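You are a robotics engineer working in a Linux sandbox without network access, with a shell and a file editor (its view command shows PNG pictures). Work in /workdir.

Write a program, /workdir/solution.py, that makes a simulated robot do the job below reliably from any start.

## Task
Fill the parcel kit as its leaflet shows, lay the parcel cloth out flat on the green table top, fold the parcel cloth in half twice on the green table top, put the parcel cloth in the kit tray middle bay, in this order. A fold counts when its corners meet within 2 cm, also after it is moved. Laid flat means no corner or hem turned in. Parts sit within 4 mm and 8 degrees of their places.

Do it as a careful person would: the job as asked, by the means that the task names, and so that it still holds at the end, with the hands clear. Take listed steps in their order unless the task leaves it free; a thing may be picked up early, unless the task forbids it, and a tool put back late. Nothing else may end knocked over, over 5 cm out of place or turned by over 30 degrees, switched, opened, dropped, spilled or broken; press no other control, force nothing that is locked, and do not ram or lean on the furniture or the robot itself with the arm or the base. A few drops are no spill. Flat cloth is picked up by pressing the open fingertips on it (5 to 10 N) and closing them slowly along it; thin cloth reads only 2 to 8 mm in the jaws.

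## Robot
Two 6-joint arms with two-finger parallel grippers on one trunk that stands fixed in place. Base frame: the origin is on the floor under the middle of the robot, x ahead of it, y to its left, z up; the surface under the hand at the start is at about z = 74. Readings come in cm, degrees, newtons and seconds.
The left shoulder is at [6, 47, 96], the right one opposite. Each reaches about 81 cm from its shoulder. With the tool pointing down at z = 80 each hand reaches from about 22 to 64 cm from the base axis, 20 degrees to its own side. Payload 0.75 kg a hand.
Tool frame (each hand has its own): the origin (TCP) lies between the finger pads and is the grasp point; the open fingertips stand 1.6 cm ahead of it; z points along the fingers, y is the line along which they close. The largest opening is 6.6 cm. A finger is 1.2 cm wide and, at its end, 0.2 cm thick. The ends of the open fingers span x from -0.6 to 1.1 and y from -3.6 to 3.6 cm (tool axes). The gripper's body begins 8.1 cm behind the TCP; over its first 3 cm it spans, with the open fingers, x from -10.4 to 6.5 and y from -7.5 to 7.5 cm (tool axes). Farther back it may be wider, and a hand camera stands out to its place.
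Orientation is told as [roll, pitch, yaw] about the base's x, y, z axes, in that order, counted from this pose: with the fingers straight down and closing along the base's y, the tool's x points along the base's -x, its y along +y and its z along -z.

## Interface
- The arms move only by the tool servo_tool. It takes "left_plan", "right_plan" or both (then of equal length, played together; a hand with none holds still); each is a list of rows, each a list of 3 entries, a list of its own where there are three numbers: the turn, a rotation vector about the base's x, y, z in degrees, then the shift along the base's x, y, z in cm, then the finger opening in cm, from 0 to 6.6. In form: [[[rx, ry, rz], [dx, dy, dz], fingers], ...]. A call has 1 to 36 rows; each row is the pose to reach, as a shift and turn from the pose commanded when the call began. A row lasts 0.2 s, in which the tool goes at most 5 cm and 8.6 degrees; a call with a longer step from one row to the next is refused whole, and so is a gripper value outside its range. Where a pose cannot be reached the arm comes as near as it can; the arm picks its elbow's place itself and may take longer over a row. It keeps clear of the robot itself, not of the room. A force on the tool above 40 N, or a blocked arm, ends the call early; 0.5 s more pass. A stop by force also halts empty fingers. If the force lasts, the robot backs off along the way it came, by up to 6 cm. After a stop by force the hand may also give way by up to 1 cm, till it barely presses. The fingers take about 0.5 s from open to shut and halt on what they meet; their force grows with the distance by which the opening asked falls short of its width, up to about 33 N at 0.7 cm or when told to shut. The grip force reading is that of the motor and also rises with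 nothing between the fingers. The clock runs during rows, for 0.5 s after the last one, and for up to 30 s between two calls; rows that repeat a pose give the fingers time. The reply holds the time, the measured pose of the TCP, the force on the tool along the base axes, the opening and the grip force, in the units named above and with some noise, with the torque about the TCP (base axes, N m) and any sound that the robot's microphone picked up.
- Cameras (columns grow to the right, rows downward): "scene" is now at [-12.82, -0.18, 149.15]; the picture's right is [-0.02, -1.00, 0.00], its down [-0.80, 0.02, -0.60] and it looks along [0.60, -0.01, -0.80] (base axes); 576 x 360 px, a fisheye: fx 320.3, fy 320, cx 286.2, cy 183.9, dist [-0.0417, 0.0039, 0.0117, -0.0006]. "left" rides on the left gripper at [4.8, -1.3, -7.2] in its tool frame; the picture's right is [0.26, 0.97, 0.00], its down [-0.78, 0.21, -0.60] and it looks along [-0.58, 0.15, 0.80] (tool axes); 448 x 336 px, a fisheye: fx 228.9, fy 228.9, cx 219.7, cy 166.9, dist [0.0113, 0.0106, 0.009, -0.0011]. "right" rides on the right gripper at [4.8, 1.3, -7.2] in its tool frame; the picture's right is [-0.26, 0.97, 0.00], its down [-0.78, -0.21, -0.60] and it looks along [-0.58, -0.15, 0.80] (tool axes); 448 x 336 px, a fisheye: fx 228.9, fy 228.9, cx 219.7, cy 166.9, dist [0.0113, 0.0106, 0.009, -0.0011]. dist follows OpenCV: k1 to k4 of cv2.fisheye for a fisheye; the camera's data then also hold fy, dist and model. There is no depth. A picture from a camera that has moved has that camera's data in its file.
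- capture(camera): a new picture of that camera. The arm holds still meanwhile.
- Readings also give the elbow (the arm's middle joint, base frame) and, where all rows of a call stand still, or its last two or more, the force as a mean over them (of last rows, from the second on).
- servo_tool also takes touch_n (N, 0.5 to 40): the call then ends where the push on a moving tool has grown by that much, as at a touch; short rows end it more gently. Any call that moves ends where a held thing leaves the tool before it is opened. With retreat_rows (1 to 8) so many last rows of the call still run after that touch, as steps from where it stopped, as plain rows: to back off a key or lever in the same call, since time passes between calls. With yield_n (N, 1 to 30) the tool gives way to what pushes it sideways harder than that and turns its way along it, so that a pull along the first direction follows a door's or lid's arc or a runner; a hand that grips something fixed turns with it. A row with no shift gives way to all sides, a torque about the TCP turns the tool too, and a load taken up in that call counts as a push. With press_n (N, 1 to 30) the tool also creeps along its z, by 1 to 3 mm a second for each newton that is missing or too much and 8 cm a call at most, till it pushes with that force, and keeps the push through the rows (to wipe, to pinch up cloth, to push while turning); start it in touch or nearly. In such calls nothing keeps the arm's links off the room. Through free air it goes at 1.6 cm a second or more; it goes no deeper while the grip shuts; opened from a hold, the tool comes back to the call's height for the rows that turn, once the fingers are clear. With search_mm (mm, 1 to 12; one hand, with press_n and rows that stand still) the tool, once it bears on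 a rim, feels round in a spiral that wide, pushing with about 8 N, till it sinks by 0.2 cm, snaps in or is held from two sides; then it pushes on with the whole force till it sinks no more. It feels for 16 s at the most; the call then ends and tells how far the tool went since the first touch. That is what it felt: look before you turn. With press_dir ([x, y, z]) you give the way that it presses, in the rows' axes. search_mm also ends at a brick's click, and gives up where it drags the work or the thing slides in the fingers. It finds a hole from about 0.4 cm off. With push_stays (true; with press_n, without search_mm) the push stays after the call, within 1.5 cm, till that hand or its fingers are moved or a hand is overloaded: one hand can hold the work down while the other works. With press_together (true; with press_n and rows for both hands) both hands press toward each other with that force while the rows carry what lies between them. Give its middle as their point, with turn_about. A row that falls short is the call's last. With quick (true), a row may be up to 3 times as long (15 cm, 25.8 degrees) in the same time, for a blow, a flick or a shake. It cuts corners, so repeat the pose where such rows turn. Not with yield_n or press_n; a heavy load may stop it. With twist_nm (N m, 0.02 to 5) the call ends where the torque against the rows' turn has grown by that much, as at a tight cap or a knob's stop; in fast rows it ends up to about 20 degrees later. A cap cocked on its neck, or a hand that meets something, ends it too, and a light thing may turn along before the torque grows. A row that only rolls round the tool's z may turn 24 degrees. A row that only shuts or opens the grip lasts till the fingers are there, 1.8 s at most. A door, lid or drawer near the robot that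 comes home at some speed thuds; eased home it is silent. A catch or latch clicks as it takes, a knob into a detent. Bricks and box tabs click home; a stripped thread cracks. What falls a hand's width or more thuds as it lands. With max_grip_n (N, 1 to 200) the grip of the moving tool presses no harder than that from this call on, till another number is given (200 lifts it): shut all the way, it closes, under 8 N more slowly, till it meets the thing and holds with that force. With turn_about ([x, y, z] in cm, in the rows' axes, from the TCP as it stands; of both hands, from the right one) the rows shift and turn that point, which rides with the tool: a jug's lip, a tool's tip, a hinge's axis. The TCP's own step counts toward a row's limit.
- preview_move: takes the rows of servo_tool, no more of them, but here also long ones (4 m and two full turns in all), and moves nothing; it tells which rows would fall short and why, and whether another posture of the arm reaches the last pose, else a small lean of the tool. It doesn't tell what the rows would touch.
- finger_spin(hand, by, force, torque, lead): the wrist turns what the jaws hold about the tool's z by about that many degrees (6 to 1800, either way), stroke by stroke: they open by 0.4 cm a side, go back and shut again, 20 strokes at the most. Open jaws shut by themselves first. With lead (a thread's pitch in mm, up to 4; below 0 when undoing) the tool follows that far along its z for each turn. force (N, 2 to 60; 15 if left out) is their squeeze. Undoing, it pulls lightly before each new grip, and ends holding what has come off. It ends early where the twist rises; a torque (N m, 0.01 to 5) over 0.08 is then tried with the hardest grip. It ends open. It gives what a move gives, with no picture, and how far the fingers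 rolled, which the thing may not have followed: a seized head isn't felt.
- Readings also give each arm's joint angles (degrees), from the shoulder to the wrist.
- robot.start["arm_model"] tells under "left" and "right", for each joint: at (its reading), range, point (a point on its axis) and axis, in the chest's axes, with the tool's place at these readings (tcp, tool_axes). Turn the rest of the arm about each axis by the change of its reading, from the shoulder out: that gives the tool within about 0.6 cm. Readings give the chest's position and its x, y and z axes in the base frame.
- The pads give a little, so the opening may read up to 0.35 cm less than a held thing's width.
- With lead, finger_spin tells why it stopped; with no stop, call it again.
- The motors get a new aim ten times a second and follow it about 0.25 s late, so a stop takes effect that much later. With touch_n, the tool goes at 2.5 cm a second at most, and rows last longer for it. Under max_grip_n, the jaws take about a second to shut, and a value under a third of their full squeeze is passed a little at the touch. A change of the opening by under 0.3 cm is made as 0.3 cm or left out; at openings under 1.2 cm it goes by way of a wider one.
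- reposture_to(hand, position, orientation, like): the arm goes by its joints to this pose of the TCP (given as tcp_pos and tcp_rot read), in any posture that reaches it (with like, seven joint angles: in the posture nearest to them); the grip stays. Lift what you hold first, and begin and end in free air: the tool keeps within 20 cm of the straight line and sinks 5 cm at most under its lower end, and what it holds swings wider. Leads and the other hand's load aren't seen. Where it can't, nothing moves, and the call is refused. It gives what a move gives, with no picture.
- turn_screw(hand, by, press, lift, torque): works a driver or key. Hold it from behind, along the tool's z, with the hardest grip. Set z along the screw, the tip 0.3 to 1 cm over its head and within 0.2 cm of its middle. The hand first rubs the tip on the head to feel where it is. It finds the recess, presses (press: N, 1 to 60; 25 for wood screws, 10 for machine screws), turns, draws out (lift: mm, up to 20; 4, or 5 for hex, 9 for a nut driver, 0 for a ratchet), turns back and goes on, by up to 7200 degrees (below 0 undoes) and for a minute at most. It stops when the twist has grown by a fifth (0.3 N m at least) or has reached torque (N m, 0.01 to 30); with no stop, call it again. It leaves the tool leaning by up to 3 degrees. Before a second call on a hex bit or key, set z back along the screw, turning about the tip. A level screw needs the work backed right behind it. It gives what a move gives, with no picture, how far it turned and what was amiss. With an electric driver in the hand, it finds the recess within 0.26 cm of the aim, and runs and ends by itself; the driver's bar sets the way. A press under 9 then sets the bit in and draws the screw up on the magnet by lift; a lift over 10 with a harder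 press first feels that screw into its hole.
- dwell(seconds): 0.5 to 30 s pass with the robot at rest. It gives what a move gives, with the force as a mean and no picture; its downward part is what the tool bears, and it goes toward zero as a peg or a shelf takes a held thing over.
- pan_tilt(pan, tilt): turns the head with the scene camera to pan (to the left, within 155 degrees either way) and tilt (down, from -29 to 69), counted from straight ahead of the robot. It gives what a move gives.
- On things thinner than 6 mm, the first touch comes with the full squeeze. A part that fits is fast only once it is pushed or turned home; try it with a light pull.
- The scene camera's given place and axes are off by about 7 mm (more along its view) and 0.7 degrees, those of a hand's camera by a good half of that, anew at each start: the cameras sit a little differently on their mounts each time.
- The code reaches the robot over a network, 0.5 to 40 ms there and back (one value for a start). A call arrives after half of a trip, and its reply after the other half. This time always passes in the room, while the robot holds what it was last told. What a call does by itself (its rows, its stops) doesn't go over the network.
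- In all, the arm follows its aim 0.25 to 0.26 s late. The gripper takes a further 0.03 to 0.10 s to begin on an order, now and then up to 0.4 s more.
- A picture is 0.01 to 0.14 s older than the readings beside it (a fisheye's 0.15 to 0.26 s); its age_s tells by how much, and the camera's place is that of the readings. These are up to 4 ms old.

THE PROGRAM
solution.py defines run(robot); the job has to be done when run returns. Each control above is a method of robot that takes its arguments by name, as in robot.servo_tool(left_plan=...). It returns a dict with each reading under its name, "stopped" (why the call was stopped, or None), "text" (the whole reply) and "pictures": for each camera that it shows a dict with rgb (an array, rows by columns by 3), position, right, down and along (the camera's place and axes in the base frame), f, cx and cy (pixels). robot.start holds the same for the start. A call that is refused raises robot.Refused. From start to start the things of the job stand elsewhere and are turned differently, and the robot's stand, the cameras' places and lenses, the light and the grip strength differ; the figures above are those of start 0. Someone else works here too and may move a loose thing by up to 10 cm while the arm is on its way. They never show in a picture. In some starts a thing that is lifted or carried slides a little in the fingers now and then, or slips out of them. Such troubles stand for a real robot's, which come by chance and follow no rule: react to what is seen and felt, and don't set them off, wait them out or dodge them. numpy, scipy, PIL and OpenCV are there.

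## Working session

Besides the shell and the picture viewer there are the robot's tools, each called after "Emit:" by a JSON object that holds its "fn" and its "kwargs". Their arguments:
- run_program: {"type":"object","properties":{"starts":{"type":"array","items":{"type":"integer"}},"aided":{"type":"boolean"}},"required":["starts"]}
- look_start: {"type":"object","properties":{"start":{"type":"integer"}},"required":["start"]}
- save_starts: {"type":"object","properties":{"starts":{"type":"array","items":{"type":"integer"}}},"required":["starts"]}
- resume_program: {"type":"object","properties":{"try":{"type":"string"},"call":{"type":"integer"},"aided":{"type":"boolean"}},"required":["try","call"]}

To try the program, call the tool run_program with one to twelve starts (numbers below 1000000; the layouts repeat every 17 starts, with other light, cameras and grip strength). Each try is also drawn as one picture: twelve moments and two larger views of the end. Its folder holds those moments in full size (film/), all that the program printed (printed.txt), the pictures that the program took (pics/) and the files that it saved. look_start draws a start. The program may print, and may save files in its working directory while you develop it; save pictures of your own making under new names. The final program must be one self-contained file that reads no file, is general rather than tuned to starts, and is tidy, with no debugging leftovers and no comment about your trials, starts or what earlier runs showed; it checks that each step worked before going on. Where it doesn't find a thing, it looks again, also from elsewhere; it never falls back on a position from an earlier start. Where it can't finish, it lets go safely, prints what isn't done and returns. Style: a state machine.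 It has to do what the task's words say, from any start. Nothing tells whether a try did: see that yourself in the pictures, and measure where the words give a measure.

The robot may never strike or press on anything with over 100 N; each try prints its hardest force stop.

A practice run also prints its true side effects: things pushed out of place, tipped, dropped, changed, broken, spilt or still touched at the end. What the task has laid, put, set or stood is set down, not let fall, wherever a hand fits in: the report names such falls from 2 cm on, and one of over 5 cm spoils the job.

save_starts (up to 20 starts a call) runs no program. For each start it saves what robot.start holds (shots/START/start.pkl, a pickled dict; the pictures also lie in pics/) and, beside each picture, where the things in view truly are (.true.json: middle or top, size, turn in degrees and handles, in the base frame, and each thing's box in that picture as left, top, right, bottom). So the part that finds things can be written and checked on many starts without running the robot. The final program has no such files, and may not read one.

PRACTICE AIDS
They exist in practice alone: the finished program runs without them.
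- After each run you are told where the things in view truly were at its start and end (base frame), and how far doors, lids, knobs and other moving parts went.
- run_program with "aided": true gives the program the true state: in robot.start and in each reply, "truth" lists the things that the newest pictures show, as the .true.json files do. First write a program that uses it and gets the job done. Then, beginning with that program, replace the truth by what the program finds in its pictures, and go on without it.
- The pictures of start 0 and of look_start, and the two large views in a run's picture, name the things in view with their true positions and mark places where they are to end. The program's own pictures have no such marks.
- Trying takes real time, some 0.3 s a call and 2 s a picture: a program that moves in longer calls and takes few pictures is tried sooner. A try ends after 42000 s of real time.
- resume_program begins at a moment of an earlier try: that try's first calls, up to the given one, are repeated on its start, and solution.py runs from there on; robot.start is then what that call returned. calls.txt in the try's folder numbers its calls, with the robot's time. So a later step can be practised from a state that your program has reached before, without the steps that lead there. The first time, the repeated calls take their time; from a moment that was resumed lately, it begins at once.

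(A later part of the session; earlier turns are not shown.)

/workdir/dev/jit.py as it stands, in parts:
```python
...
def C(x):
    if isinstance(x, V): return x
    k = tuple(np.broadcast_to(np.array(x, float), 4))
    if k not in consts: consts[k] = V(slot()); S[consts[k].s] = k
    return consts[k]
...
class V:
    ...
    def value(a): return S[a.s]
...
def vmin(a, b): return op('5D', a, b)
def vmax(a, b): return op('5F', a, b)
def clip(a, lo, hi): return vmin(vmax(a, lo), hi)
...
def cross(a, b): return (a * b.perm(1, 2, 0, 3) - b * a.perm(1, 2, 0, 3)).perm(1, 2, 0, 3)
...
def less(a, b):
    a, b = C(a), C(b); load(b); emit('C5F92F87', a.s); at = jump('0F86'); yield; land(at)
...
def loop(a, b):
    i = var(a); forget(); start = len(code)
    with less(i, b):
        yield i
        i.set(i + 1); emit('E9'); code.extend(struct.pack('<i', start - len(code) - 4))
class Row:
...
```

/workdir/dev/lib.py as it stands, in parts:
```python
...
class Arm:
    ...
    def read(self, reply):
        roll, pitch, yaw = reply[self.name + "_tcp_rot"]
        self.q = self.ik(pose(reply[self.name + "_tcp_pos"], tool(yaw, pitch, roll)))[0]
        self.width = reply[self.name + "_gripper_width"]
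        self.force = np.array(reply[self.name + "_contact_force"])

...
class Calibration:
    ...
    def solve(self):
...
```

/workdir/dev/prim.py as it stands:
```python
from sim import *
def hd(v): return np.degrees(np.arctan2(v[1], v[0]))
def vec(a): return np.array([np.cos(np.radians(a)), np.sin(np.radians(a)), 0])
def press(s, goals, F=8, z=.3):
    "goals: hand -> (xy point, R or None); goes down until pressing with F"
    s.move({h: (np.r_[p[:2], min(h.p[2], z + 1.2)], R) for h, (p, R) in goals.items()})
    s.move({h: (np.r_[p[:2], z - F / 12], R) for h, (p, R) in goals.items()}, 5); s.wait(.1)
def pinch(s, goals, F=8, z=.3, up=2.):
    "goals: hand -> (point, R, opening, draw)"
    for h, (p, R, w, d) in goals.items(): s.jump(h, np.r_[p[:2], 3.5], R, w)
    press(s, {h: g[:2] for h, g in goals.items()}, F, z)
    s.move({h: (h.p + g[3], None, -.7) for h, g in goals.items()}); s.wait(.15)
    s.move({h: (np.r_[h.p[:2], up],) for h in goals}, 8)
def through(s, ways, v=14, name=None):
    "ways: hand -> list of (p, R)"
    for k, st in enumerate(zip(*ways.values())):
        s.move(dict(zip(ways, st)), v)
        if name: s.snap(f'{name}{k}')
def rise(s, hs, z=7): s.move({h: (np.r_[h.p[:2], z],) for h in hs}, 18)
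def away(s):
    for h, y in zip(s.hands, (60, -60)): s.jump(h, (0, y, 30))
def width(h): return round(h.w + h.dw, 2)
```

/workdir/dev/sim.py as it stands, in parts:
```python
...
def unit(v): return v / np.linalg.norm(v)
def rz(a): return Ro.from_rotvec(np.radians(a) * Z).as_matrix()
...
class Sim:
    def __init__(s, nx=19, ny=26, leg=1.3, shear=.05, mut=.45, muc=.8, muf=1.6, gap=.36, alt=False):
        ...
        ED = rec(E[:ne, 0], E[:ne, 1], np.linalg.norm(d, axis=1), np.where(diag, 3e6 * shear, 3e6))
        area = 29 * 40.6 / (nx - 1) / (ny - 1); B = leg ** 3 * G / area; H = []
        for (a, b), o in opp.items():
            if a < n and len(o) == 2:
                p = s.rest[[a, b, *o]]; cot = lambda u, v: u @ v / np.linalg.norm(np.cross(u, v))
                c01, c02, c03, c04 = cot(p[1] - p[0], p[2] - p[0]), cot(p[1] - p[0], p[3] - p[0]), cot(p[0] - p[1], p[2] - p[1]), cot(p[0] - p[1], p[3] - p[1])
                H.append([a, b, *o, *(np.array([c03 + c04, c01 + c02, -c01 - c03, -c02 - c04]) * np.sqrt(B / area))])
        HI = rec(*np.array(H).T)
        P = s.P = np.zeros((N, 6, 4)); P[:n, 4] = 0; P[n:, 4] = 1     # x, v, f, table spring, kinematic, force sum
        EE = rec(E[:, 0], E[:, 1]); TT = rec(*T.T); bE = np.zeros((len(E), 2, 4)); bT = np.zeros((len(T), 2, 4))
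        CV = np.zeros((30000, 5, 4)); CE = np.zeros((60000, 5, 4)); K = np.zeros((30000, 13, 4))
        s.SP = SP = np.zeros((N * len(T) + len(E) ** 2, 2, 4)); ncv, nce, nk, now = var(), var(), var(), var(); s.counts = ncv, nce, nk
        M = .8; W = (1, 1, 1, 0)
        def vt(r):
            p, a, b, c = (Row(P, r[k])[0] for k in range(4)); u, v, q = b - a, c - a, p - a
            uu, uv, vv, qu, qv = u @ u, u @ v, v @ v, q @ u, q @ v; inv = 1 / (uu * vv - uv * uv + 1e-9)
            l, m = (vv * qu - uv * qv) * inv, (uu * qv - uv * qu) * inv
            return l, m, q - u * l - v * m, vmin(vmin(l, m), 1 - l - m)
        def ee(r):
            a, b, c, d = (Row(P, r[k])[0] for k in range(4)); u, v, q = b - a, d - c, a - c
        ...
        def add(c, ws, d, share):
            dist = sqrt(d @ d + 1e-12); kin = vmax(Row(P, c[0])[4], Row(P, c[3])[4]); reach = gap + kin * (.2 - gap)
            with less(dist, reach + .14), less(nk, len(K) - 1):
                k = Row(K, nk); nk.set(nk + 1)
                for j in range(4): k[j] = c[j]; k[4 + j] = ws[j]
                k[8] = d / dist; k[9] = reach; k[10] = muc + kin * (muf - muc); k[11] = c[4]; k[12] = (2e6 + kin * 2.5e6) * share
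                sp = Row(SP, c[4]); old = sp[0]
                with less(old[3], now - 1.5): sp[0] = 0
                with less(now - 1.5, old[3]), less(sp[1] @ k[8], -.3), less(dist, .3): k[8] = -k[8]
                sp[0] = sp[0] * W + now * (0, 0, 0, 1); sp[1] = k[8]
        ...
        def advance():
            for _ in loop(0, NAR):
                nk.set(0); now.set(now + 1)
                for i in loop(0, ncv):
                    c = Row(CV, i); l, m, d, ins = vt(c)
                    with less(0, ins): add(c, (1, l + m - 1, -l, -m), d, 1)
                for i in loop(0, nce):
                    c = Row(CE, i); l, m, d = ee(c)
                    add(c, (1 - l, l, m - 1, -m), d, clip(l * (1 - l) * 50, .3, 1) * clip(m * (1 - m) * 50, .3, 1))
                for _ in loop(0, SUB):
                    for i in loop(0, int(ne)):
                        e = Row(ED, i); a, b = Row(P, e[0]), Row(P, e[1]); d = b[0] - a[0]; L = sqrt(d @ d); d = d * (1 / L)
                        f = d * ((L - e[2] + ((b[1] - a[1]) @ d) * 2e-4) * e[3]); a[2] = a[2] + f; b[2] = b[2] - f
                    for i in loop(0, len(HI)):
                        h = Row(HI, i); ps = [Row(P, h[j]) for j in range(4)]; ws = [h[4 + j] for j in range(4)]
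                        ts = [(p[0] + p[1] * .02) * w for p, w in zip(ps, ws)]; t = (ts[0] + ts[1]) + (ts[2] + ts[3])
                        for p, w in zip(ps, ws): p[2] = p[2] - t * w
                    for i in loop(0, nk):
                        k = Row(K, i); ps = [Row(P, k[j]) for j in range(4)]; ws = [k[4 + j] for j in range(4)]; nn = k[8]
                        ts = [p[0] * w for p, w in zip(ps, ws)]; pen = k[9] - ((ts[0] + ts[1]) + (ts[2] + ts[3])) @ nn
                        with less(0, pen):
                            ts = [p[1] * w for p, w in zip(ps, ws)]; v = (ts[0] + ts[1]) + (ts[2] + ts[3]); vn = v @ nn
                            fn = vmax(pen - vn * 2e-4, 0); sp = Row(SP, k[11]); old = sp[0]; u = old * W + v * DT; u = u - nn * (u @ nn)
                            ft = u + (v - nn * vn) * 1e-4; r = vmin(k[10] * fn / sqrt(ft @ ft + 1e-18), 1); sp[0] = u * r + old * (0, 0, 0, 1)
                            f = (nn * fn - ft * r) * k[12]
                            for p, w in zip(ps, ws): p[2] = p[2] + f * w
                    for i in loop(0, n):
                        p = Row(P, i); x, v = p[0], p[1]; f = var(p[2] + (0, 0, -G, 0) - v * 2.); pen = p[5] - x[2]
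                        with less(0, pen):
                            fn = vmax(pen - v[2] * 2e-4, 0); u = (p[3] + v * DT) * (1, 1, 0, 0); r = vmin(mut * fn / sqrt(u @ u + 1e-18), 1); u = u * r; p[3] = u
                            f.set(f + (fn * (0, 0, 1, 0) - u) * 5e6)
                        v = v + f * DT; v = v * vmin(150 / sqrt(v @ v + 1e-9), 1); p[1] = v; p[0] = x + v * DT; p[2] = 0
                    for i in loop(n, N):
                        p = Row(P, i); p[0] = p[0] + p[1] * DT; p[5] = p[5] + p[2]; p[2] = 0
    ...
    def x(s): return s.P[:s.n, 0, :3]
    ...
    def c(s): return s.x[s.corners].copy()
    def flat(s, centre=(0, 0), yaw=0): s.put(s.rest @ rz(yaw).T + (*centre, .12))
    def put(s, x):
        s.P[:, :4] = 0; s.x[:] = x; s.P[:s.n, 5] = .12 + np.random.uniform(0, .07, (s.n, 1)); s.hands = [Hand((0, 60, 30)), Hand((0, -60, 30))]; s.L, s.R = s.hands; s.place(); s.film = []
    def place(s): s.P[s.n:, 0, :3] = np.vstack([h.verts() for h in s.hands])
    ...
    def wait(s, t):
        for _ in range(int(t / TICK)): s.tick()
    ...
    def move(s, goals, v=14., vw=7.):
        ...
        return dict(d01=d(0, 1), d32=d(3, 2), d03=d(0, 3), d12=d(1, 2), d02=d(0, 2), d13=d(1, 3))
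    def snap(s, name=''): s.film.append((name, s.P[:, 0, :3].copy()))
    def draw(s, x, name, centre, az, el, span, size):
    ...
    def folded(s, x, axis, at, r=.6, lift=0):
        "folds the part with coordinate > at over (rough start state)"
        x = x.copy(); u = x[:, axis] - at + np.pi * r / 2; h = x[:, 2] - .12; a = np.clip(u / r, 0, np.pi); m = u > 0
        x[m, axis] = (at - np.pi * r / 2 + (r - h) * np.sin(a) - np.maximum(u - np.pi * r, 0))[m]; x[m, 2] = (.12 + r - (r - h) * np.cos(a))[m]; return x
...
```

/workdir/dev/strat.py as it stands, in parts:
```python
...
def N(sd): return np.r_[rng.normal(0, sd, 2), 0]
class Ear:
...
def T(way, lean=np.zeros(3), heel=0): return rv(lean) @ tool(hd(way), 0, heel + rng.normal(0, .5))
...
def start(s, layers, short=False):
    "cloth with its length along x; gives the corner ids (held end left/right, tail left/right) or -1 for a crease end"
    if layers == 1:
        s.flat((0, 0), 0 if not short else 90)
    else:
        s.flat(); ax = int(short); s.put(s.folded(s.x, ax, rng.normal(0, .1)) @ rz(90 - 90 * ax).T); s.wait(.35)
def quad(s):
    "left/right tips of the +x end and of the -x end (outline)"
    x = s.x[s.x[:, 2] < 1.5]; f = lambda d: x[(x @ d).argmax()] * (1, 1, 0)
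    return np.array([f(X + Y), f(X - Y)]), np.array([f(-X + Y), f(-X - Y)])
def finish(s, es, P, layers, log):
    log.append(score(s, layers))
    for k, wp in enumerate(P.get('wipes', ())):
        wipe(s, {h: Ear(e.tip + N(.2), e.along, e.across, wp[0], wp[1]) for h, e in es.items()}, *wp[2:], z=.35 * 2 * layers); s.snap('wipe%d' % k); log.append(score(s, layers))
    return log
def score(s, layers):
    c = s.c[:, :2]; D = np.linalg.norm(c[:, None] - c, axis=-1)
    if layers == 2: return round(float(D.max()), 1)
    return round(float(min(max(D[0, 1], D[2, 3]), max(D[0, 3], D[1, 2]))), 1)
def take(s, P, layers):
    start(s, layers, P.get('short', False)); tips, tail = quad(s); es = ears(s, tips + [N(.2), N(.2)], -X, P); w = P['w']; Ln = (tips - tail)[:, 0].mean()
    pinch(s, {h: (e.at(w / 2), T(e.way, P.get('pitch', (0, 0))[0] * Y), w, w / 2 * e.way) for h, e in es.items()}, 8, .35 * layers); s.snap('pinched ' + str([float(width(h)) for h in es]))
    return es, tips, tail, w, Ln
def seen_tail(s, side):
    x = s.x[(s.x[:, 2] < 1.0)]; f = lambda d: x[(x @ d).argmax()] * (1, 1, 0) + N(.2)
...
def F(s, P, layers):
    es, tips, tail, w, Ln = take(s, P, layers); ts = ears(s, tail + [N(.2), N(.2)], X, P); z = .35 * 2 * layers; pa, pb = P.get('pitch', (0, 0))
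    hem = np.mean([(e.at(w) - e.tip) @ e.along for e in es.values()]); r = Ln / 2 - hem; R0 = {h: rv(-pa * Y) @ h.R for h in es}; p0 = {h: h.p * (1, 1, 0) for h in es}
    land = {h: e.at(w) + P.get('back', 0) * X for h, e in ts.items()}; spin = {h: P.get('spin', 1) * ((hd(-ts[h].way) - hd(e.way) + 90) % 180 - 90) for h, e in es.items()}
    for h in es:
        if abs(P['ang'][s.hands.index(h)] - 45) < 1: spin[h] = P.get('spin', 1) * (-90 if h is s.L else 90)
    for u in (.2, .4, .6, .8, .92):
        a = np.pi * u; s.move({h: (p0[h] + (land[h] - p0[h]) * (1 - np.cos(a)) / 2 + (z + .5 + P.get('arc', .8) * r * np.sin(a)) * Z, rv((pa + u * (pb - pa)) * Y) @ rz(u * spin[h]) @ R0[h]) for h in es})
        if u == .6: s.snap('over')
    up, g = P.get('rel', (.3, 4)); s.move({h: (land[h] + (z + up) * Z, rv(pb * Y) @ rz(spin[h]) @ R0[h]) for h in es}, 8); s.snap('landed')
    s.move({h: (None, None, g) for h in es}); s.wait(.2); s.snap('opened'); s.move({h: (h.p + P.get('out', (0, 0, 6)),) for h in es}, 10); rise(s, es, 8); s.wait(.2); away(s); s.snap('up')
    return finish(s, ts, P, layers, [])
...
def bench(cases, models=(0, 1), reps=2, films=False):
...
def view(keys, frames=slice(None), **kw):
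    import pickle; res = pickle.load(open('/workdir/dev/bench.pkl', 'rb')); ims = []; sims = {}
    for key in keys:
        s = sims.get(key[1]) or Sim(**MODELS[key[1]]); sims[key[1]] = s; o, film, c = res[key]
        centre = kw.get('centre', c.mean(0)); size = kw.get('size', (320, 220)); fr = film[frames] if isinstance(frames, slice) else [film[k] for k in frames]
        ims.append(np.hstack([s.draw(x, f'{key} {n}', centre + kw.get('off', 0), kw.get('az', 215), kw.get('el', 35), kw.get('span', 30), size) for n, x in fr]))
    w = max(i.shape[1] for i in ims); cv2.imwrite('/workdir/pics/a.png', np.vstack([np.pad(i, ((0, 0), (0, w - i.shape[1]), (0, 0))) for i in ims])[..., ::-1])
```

View /workdir/pics/a.png

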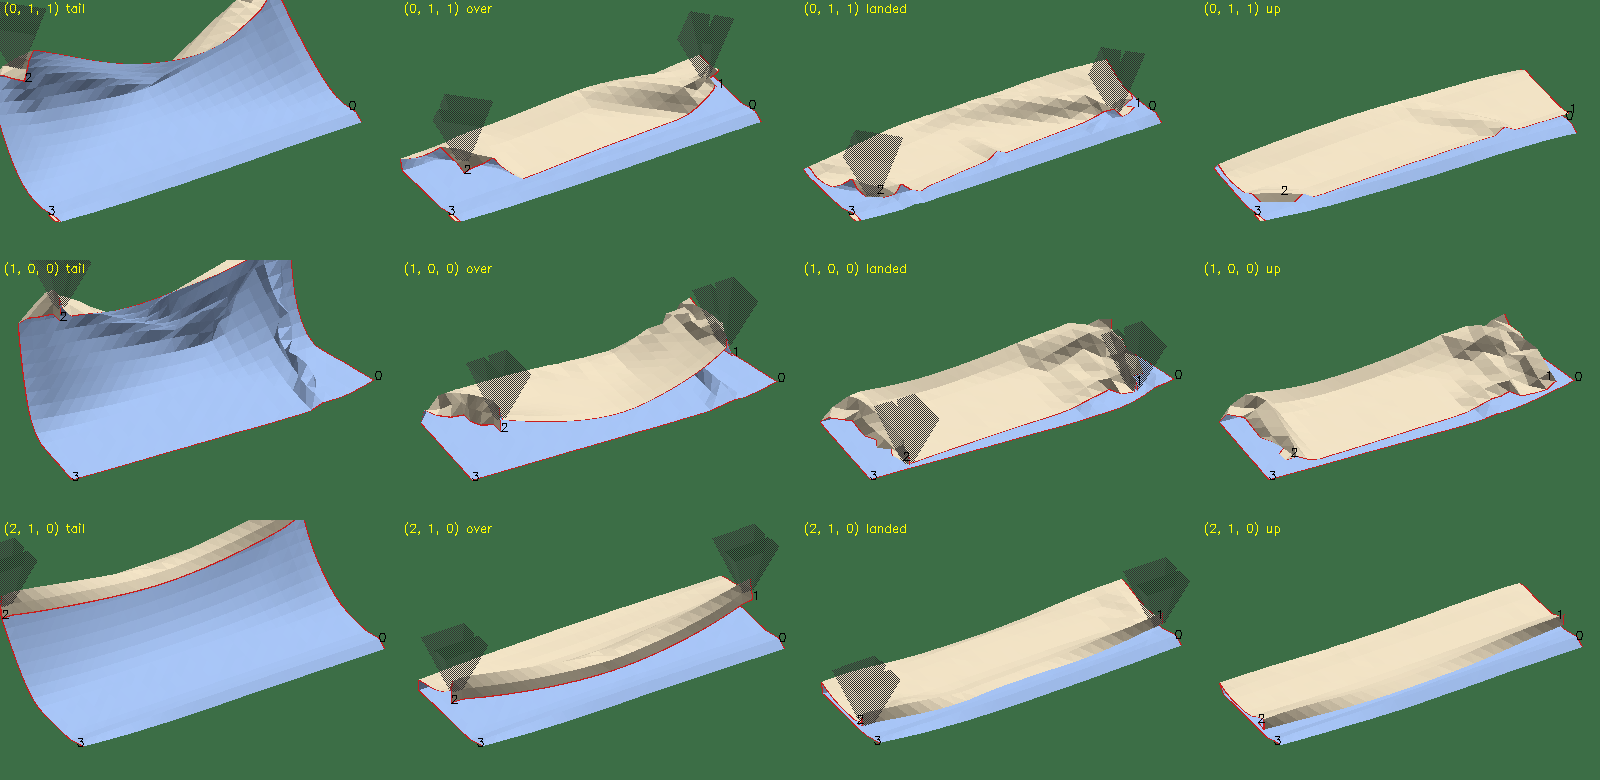

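```bash
cd /workdir && python3 - <<'E'
t=open('dev/strat.py').read()
t=t.replace("""s.snap('pinched ' + str([float(width(h)) for h in es]))
""","""s.snap('pinched ' + str([float(width(h)) for h in es]))
    if min(width(h) for h in es) < (.25, .85)[layers - 1] and tries < 3: return take(s, P, layers, tries + 1)
""").replace("def take(s, P, layers):","def take(s, P, layers, tries=0):")
t=t.replace("""    for u in (.2, .4, .6, .8, .92):""","""    heel = {h: P.get('heel', 0) * np.cross(e.way, Z) for h, e in ts.items()}; hu = lambda h, u: rv(heel[h] * np.clip(u * 1.3, 0, 1))
    for u in (.2, .4, .6, .8, .92):""").replace("rv((pa + u * (pb - pa)) * Y) @ rz(u","hu(h, u) @ rv((pa + u * (pb - pa)) * Y) @ rz(u").replace("rv(pb * Y) @ rz(spin[h])","hu(h, 1) @ rv(pb * Y) @ rz(spin[h])")
t=t.replace("""s.move({h: (None, None, g) for h in es}); s.wait(.2); s.snap('opened'); s.move({h: (h.p + P.get('out', (0, 0, 6)),) for h in es}, 10)""",
"""s.move({h: (h.p + g / 2 * (rv(heel[h]) @ e.way) * (P.get('heel', 0) > 0), None, g) for h, e in ts.items()}); s.wait(.2); s.snap('opened'); o = P.get('out', (0, 6)); s.move({h: (h.p - o[0] * e.way + o[1] * Z,) for h, e in ts.items()}, 10)""")
open('dev/strat.py','w').write(t)
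E
cat > dev/s3.py <<'E'
from strat import *
m=((.8,.8),)*2; W=[(45,(.5,.5),10),(45,(.5,.5),4.8)]
bench([(F,dict(ang=(45,45),m=m,w=4.6,wipes=W,heel=45,rel=(.3,3),out=(6,1.5)),1),(F,dict(ang=(0,0),m=m,w=4.6,wipes=[],heel=45,rel=(.3,3),out=(6,1.5)),1),
 (F,dict(ang=(0,None),m=((1.,7.2),0),w=5.5,wipes=[(0,(.5,7.2),10),(0,(.5,7.2),4.8)],heel=45,rel=(.3,3),out=(7,1.5)),2),
 (F,dict(ang=(0,0),m=((1.,1.2),)*2,w=5.5,wipes=[(0,(.5,2),10),(0,(.5,2),4.8)],heel=45,rel=(.3,3),out=(7,1.5)),2)])
E
python3 dev/s3.py;  python3 -c "
import sys; sys.path.insert(0,'dev')
from strat import *
view([(0,0,0),(1,0,0),(2,0,0),(3,0,0)],[1,2,3,4,-1],span=40,az=225,el=30,size=(320,220),off=np.array([4,0,2]))
"
```

```text
0 F 1 {'ang': (45, 45), 'm': ((0.8, 0.8), (0.8, 0.8)), 'w': 4.6, 'wipes': [(45, (0.5, 0.5), 10), (45, (0.5, 0.5), 4.8)], 'heel': 45, 'rel': (0.3, 3), 'out': (6, 1.5)} 
    9.2>1.0>1.2 9.1>4.7>2.1 | 7.9>0.2>0.2 1.4>1.2>0.9
1 F 1 {'ang': (0, 0), 'm': ((0.8, 0.8), (0.8, 0.8)), 'w': 4.6, 'wipes': [], 'heel': 45, 'rel': (0.3, 3), 'out': (6, 1.5)} 
    6.9 6.5 | 7.8 7.6
2 F 2 {'ang': (0, None), 'm': ((1.0, 7.2), 0), 'w': 5.5, 'wipes': [(0, (0.5, 7.2), 10), (0, (0.5, 7.2), 4.8)], 'heel': 45, 'rel': (0.3, 3), 'out': (7, 1.5)} 
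    6.7>5.9>3.4 9.3>6.3>4.3 | 18.7>13.6>9.6 10.4>4.0>1.9
3 F 2 {'ang': (0, 0), 'm': ((1.0, 1.2), (1.0, 1.2)), 'w': 5.5, 'wipes': [(0, (0.5, 2), 10), (0, (0.5, 2), 4.8)], 'heel': 45, 'rel': (0.3, 3), 'out': (7, 1.5)} 
    6.6>1.0>2.3 8.3>6.1>3.4 | 11.1>7.9>6.4 9.5>8.1>1.8
278 s
```

View /workdir/pics/a.png

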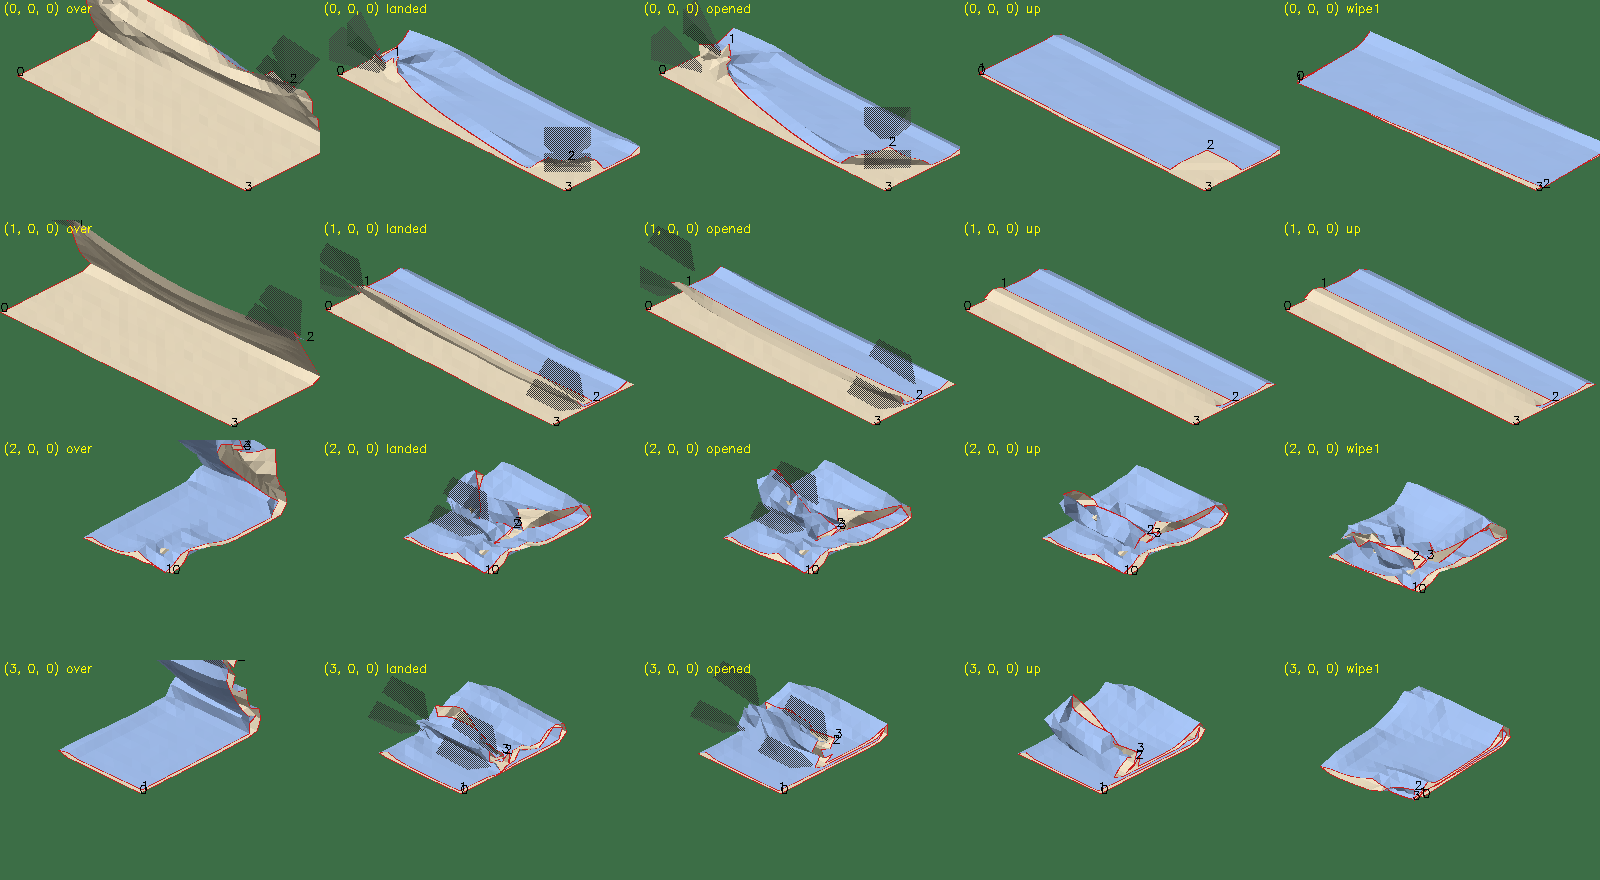

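```bash
cd /workdir && python3 - <<'E'
t=open('dev/sim.py').read()
t=t.replace("s.counts = ncv, nce, nk","s.counts = ncv, nce, nk; s.now = now").replace("s.P[:, :4] = 0; s.x[:] = x;","s.P[:, :4] = 0; s.now.value[:] += 9; s.x[:] = x;")
t=t.replace("less(sp[1] @ k[8], -.3), less(dist, .3): k[8]","less(sp[1] @ k[8], -.5), less(dist, .25), less(.5, C(share)): k[8]")
open('dev/sim.py','w').write(t)
t=open('dev/strat.py').read()
t=t.replace("def finish(s","""def packet(s):
    "twice folded, tips at (-x,-y), length along x"
    if not hasattr(s, 'pk'):
        s.flat(); s.put(s.folded(s.x, 0, 0) @ rz(90).T); s.wait(.4); x = s.x.copy(); x[:, 2] = np.minimum(x[:, 2], 1.0); y = s.folded(x, 0, 0, 1.2)
        top = x[:, 0] > 2; y[top, 0] += np.clip((x[top, 0] - 2) / 8, 0, 1) * (x[top, 0] + y[top, 0]) * -1; s.put(y); s.wait(1.); s.pk = s.x.copy()
    s.put(s.pk); s.wait(.05)
def ST(s, P, layers):
    packet(s); log = [score(s, 2)]; h = s.R; tip = s.c.mean(0) * (1, 1, 0); lo, hi = s.x.min(0) * (1, 1, 0), s.x.max(0) * (1, 1, 0); mid = (lo + hi) / 2
    p = tip + np.r_[P['at'], 0] + N(.2); way = vec(P['way']); w = P['w']; draw = P.get('draw', 0) * w / 2 * way; s.snap('start')
    pinch(s, {h: (p, T(way), w, draw)}, P.get('F', 10), 1.3, 3.5); s.snap('pinched %.2f' % width(h)); log.append(score(s, 2)); p0 = h.p * (1, 1, 0); aw = unit(mid - p0)
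    H = ((s.pk - p0) @ aw).max(); s.move({h: (p0 + .4 * H * aw + .55 * H * Z,)}); s.move({h: (p0 + (H + 3) * aw + (H + 4) * Z,)}, 20); s.wait(.5); s.snap('hang'); log.append(score(s, 2))
    dr = P.get('drag', 4)
    for u in (1, .75, .5, .25, .1): s.move({h: (p0 + ((H + dr) * u - .09 * H * np.sin(np.pi * u)) * aw + (H * u + .7 + 1.3 * (1 - u)) * Z,)}, 12)
    s.snap('low'); rel = P.get('rel', 'undo')
    if rel == 'undo': press(s, {h: (p0, None)}, 6, 1.3); log.append(score(s, 2)); s.snap('landed'); s.move({h: (h.p - draw, None, w)}, vw=6)
    else: s.move({h: (p0 + rel[0] * Z,)}, 8); log.append(score(s, 2)); s.snap('landed'); s.move({h: (h.p - draw * rel[1] / w, None, rel[1])}, vw=6)
    rise(s, [h]); s.wait(.2); away(s); s.snap('up'); es = {h: Ear(tip, X, Y, 45, (0, 0))}
    return log + finish(s, es, P, 2, [])
def finish(s""")
open('dev/strat.py','w').write(t)
E
cat > dev/s3.py <<'E'
from strat import *
W=[(45,(.5,.5),12),(45,(.5,.5),8.5),(45,(.5,.5),4.8)]
bench([(F,dict(ang=(None,45),m=(0,(1.,1.)),w=5.5,wipes=W,rel=(.4,2.5)),2),(F,dict(ang=(None,15),m=(0,(1.,2.5)),w=5.5,wipes=[(20,(.5,1.5),13),(20,(.5,1.5),9),(30,(.5,.5),4.8)],rel=(.4,2.5)),2),
 (ST,dict(at=(3.5,3.5),way=45,w=6.6,draw=-1,wipes=W[2:]),4),(ST,dict(at=(4,4),way=135,w=6.6,wipes=W[2:]),4),(ST,dict(at=(15,10),way=135,w=6.6),4)],reps=1,models=(0,1,2,3))
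E
python3 dev/s3.py;  python3 -c "
import sys; sys.path.insert(0,'dev')
from strat import *
view([(0,0,0),(0,1,0),(1,0,0),(1,1,0)],[1,2,4,5,-1],span=36,az=235,el=35,size=(320,220),off=np.array([8,4,2]))
"; cp pics/a.png pics/b.png; python3 -c "
import sys; sys.path.insert(0,'dev')
from strat import *
view([(2,0,0),(2,1,0),(3,0,0),(4,0,0)],[0,1,3,4,5],span=36,az=280,el=25,size=(320,200),off=np.array([8,4,2]))
"
```

```text
0 F 2 {'ang': (None, 45), 'm': (0, (1.0, 1.0)), 'w': 5.5, 'wipes': [(45, (0.5, 0.5), 12), (45, (0.5, 0.5), 8.5), (45, (0.5, 0.5), 4.8)], 'rel': (0.4, 2.5)} 
    8.5>2.5>2.5>3.5 | 3.6>4.6>4.7>5.7 | 21.0>20.6>20.3>19.8 | 10.5>4.8>8.5>7.3
1 F 2 {'ang': (None, 15), 'm': (0, (1.0, 2.5)), 'w': 5.5, 'wipes': [(20, (0.5, 1.5), 13), (20, (0.5, 1.5), 9), (30, (0.5, 0.5), 4.8)], 'rel': (0.4, 2.5)} 
    7.9>7.2>7.5>7.2 | 22.1>22.0>22.3>22.4 | 11.6>8.7>8.7>7.6 | 20.6>18.0>14.5>17.7
2 ST 4 {'at': (3.5, 3.5), 'way': 45, 'w': 6.6, 'draw': -1, 'wipes': [(45, (0.5, 0.5), 4.8)]} 
    1.3>2.0>5.6>4.9>4.3>3.2 | 4.1>3.8>14.7>17.4>19.4>19.4 | 3.3>3.8>4.2>7.4>4.7>3.2 | 7.7>6.9>14.4>10.5>12.7>13.8
3 ST 4 {'at': (4, 4), 'way': 135, 'w': 6.6, 'wipes': [(45, (0.5, 0.5), 4.8)]} 
    1.3>1.9>2.8>4.0>0.6>1.9 | 4.1>3.1>10.9>14.4>13.7>13.9 | 3.4>2.1>1.7>3.8>4.3>7.2 | 7.8>5.8>14.6>6.6>7.0>11.4
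4 ST 4 {'at': (15, 10), 'way': 135, 'w': 6.6} 
    1.3>1.1>4.0>2.0>2.3 | 4.1>5.9>6.4>14.0>16.3 | 3.4>2.1>3.3>2.1>2.0 | 7.8>7.9>11.1>9.1>10.6
410 s
```

View /workdir/pics/b.png

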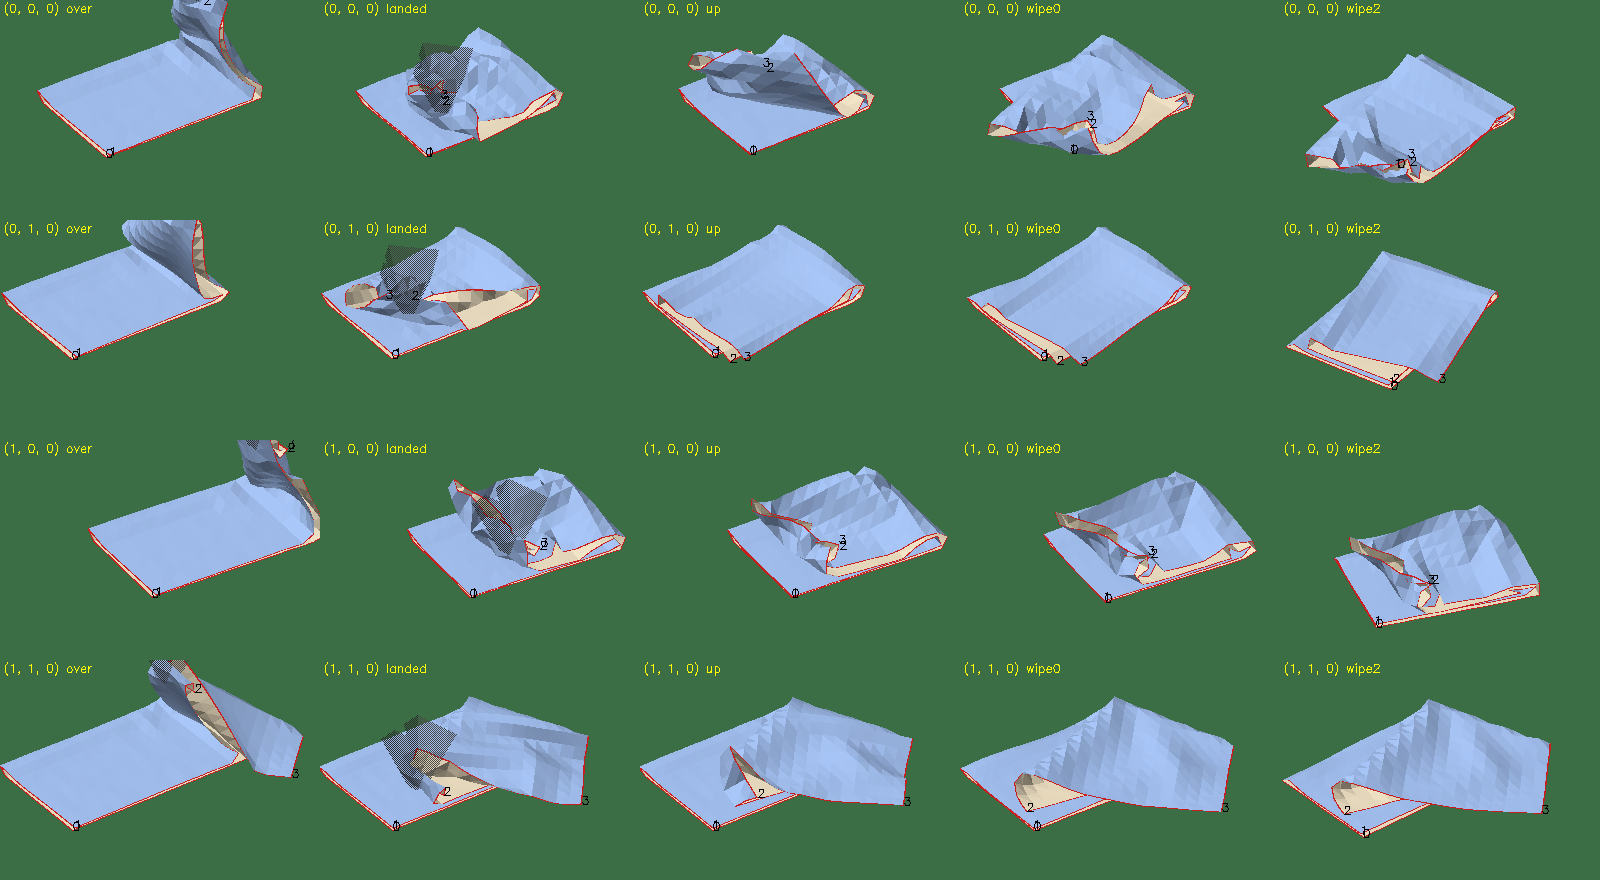

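View /workdir/pics/a.png

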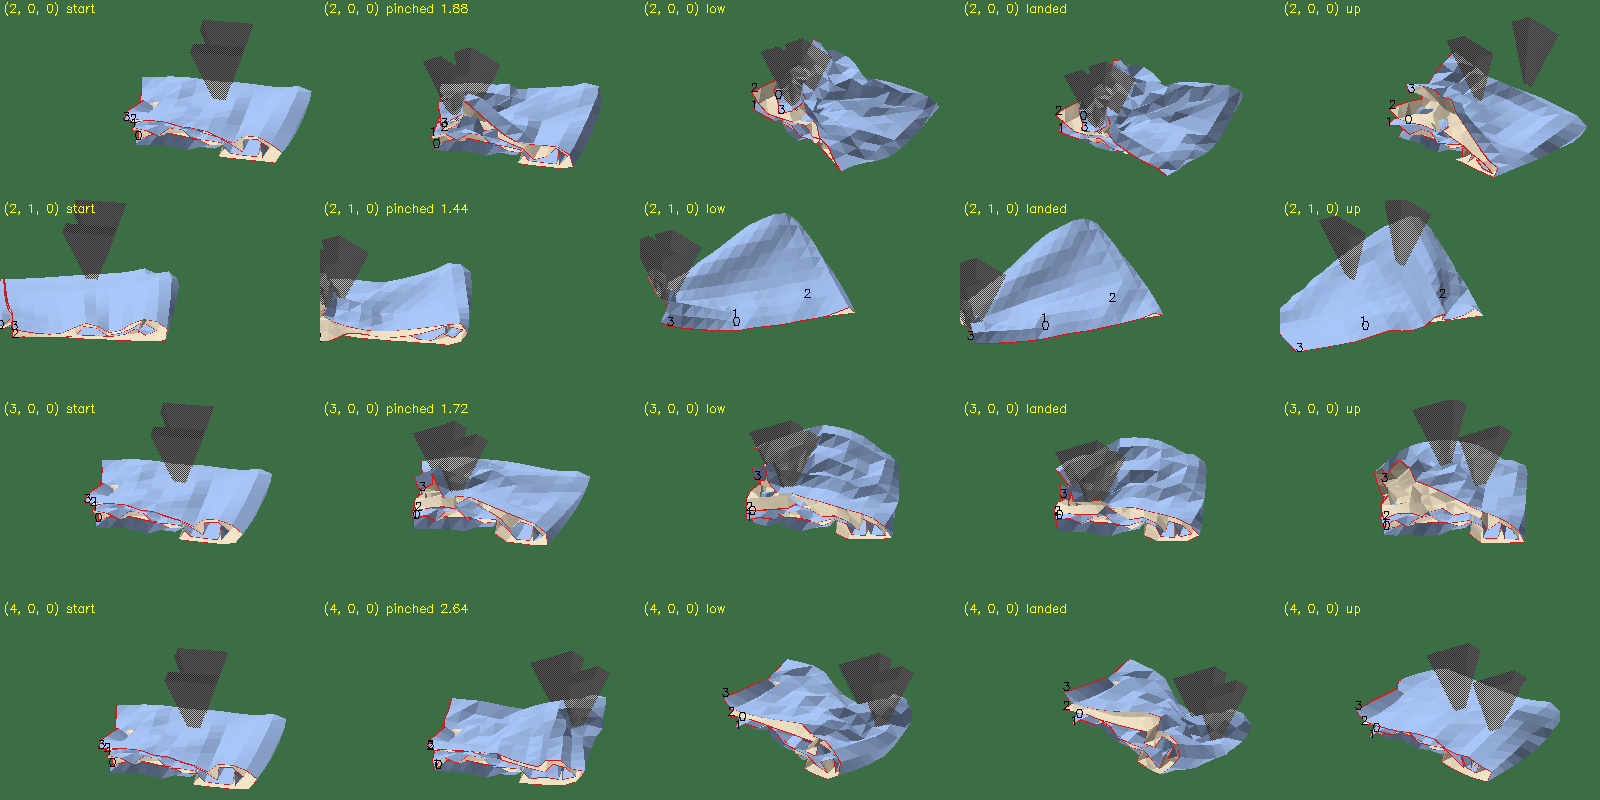

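```bash
cd /workdir && python3 - <<'E'
t=open('dev/strat.py').read()
t=t.replace("def packet(s)","""def fan(s): c = s.c; return [round(float(v), 1) for v in (c - c.mean(0))[np.argsort(c[:, 2])][:, :2].T.ravel()]
def trail(s, p0, aw, H, P, z):
    dr = P.get('drag', 4); hl = P.get('heel', 0); R0 = {h: h.R for h in p0}; tu = P.get('bow', .09)
    for u in (1, .75, .5, .25, .1): s.move({h: (p + ((H + dr) * u - tu * H * np.sin(np.pi * u)) * aw + (H * u + .7 + z * (1 - u)) * Z, rv(hl * (1 - u) / .9 * np.cross(aw, Z)) @ R0[h]) for h, p in p0.items()}, 12)
def CL(s, P, layers):
    start(s, layers); tips, tail = quad(s); mid = np.vstack([tips, tail]).mean(0) + P.get('bias', 0) * X; w = P['w']; Ln = (tips - tail)[:, 0].mean(); hs = dict(zip(s.hands[::-1], P['ys']))
    p0 = {h: mid + y * Y + N(.2) for h, y in hs.items()}; pinch(s, {h: (p, T(X), w, 0 * X) for h, p in p0.items()}, P.get('F', 9), .35 * layers); s.snap('pinched ' + str([float(width(h)) for h in hs])); H = Ln / 2 - w / 2
    s.move({h: (p + (H + 3) * Z,) for h, p in p0.items()}); s.wait(.5); s.snap('hang'); c = s.c; log = [str(np.round(c[:, 2] - c[:, 2].mean(), 1).tolist())]
    trail(s, {h: p + (H + 4) * X for h, p in p0.items()}, -X, H, P, .35 * layers); s.move({h: (np.r_[h.p[:2], .7 * layers + .3],) for h in hs}, 8); s.snap('landed')
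    s.move({h: (None, None, 3.) for h in hs}); s.move({h: (h.p + P.get('out', 3) * X + 2.5 * Z,) for h in hs}); rise(s, hs); s.wait(.3); away(s); s.snap('up'); s.pk = s.x.copy()
    return log + [score(s, layers)]
def packet(s)""")
open('dev/strat.py','w').write(t)
E
cat > dev/s3.py <<'E'
from strat import *
bench([(CL,dict(ys=(0,),w=6.2),2),(CL,dict(ys=(-3,),w=6.2,heel=35),2),(CL,dict(ys=(-5.5,5.5),w=6.2,heel=35),2),(CL,dict(ys=(-15,15),w=5.,heel=35),1)],reps=1,models=(0,1,2,3))
E
python3 dev/s3.py;  python3 -c "
import sys; sys.path.insert(0,'dev')
from strat import *
view([(0,0,0),(0,1,0),(1,0,0),(2,0,0),(2,1,0)],[0,1,2,3],span=42,az=255,el=25,size=(400,230),centre=np.array([8,7,6]))
"
```

```text
0 CL 2 {'ys': (0,), 'w': 6.2} 
    [-0.7, 0.7, 0.7, -0.7]>16.1 | [0.7, 1.5, -0.0, -2.2]>3.5 | [-2.3, 0.7, 1.5, 0.1]>19.8 | [-1.1, 2.0, 0.1, -1.0]>21.9
1 CL 2 {'ys': (-3,), 'w': 6.2, 'heel': 35} 
    [-1.1, 0.9, 0.9, -0.6]>16.3 | [0.9, 1.9, 0.6, -3.3]>4.7 | [-2.4, 0.7, 1.5, 0.1]>20.4 | [-1.4, 0.7, 2.1, -1.4]>30.5
2 CL 2 {'ys': (-5.5, 5.5), 'w': 6.2, 'heel': 35} 
    [0.7, 1.6, 0.0, -2.3]>11.1 | [0.4, 1.2, 0.4, -2.0]>9.4 | [-2.0, 1.1, 1.1, -0.2]>19.3 | [-1.4, 2.2, 0.6, -1.4]>14.7
3 CL 1 {'ys': (-15, 15), 'w': 5.0, 'heel': 35} 
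    [-0.1, 0.1, -0.1, 0.1]>0.6 | [-0.1, 0.0, -0.0, 0.1]>0.7 | [-0.1, 0.1, -0.0, 0.1]>0.8 | [-0.1, -0.1, 0.1, 0.0]>0.4
163 s
```

View /workdir/pics/a.png

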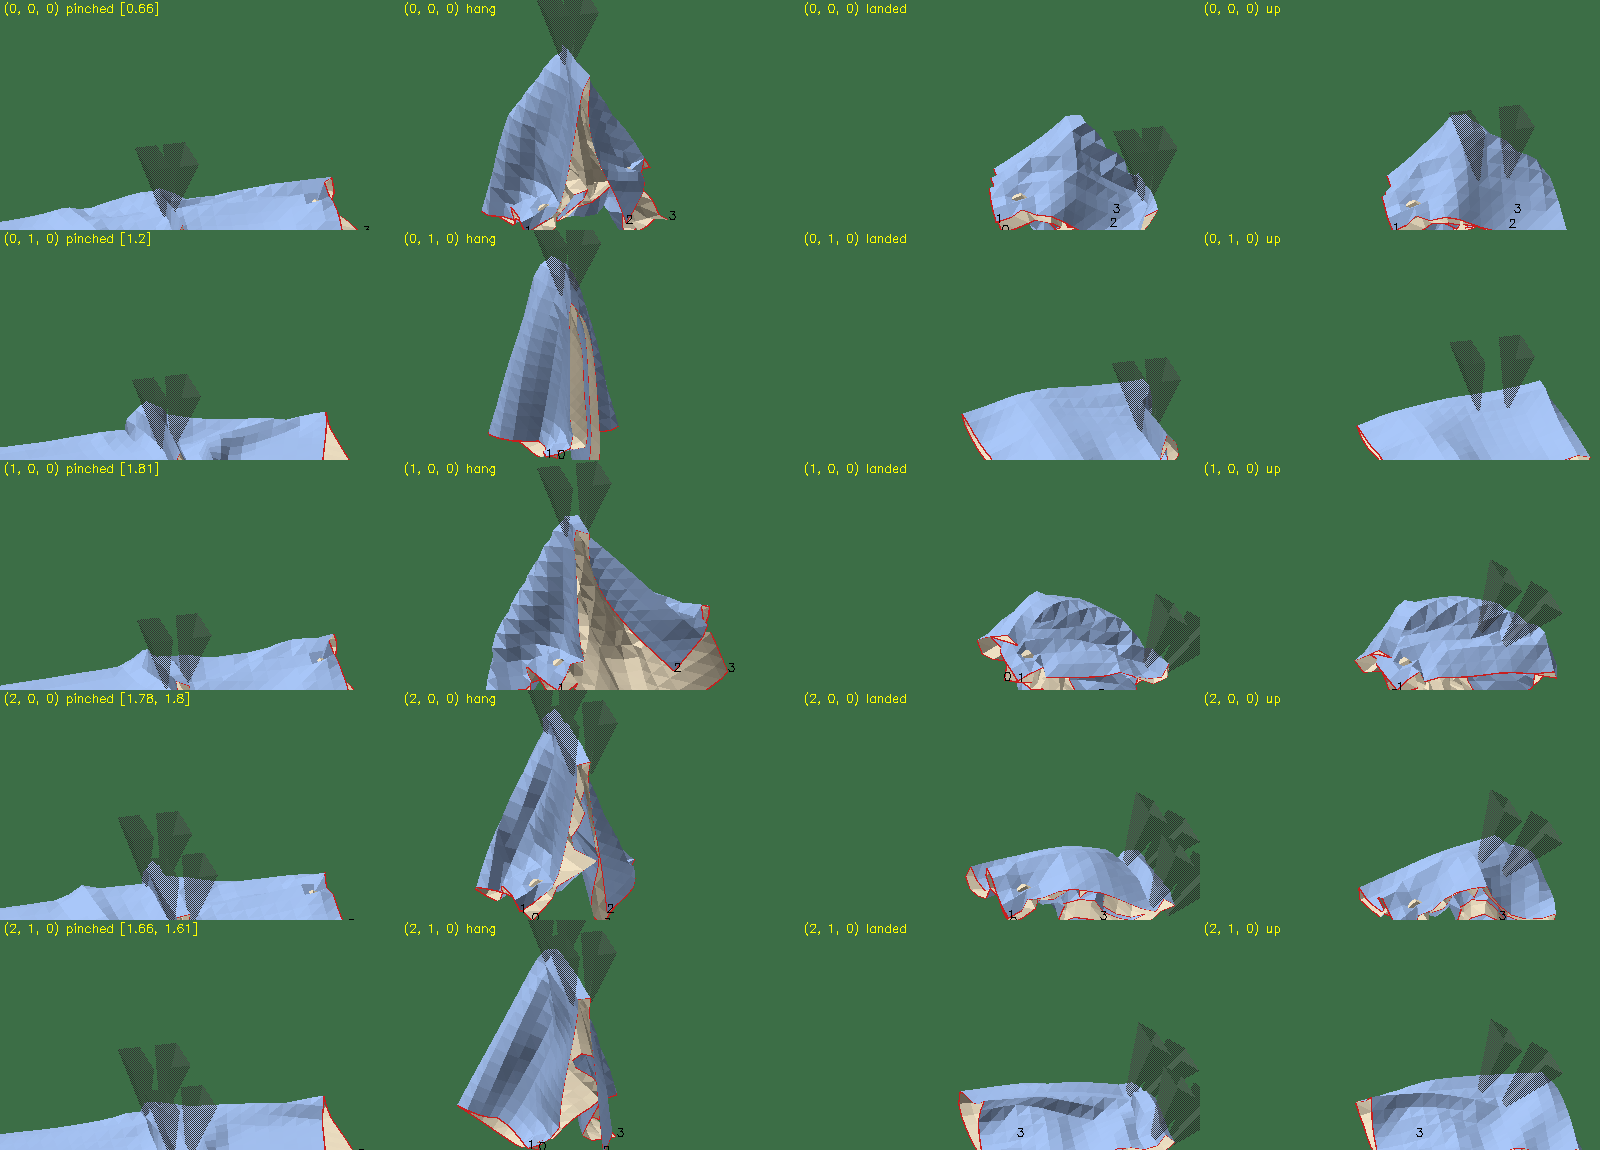

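```bash
cd /workdir && python3 - <<'E'
t=open('dev/sim.py').read()
t=t.replace("np.zeros((N, 6, 4))","np.zeros((N, 7, 4))").replace("@ d) * 2e-4) * e[3]","@ d) * 1e-4) * e[3]").replace("fn = vmax(pen - vn * 2e-4, 0)","fn = vmax(pen - vn * 1.2e-4, 0)").replace("pen - v[2] * 2e-4","pen - v[2] * 1.2e-4")
t=t.replace("""                for _ in loop(0, SUB):""","""                for i in loop(0, N): Row(P, i)[6] = 0
                for i in loop(0, nk):
                    k = Row(K, i)
                    for j in range(4): p = Row(P, k[j]); w = k[4 + j]; p[6] = p[6] + vmax(w, -w) * k[12] * (1 - p[4])
                for i in loop(0, nk):
                    k = Row(K, i); ls = [Row(P, k[j])[6] * k[4 + j] for j in range(4)]; ls = [vmax(l, -l) for l in ls]
                    k[12] = k[12] * vmin(1, 1.6e7 / ((ls[0] + ls[1]) + (ls[2] + ls[3]) + 1))
                for _ in loop(0, SUB):""")
t=t.replace("    def snap(s,","""    def tangles(s):
        from scipy.spatial import cKDTree
        x = s.x; T = s.T[:s.nt]; E = np.unique(np.sort(np.vstack([T[:, [0, 1]], T[:, [1, 2]], T[:, [2, 0]]]), 1), axis=0)
        pr = cKDTree(x[E].mean(1)).sparse_distance_matrix(cKDTree(x[T].mean(1)), 2.6, output_type='ndarray'); e, t = E[pr['i']], T[pr['j']]
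        ok = ~(e[:, :, None] == t[:, None]).any((1, 2)); e, t = x[e[ok]], x[t[ok]]; A = np.stack([t[:, 1] - t[:, 0], t[:, 2] - t[:, 0], e[:, 0] - e[:, 1]], -1)
        ok = np.abs(np.linalg.det(A)) > 1e-6; u = np.linalg.solve(A[ok], (e[:, 0] - t[:, 0])[ok][..., None])[..., 0]
        return int(((u > 0).all(1) & (u[:, 0] + u[:, 1] < 1) & (u[:, 2] < 1)).sum())
    def snap(s,""").replace("s.film.append((name, s.P","s.film.append((name + (' T%d' % s.tangles()), s.P")
open('dev/sim.py','w').write(t)
E
cat > dev/s2.py <<'E'
from strat import *
s = Sim(); s.flat(); s.put(s.folded(s.x, 0, .05) @ rz(90).T); print(s.tangles())
for k in range(6): s.wait(.07); print(s.tangles(), np.abs(s.P[:s.n,1]).max().round(1), s.x[:,2].max().round(2), [int(v.value[0]) for v in s.counts])
print(CL(s,dict(ys=(0,),w=6.2),2), [n for n,x in s.film])
E
python3 dev/s2.py
```

```text
0
42 74.0 4.65 [852, 4636, 242]
42 53.6 6.29 [882, 4815, 514]
42 77.2 4.44 [2314, 9620, 2948]
42 113.2 2.08 [2501, 10293, 4492]
42 16.0 3.07 [2498, 10298, 4619]
42 61.0 2.05 [2501, 10319, 4777]
['[-2.2, -0.6, 0.6, 2.2]', 11.1] ['pinched [1.81] T31', 'hang T31', 'landed T31', 'up T31']
```

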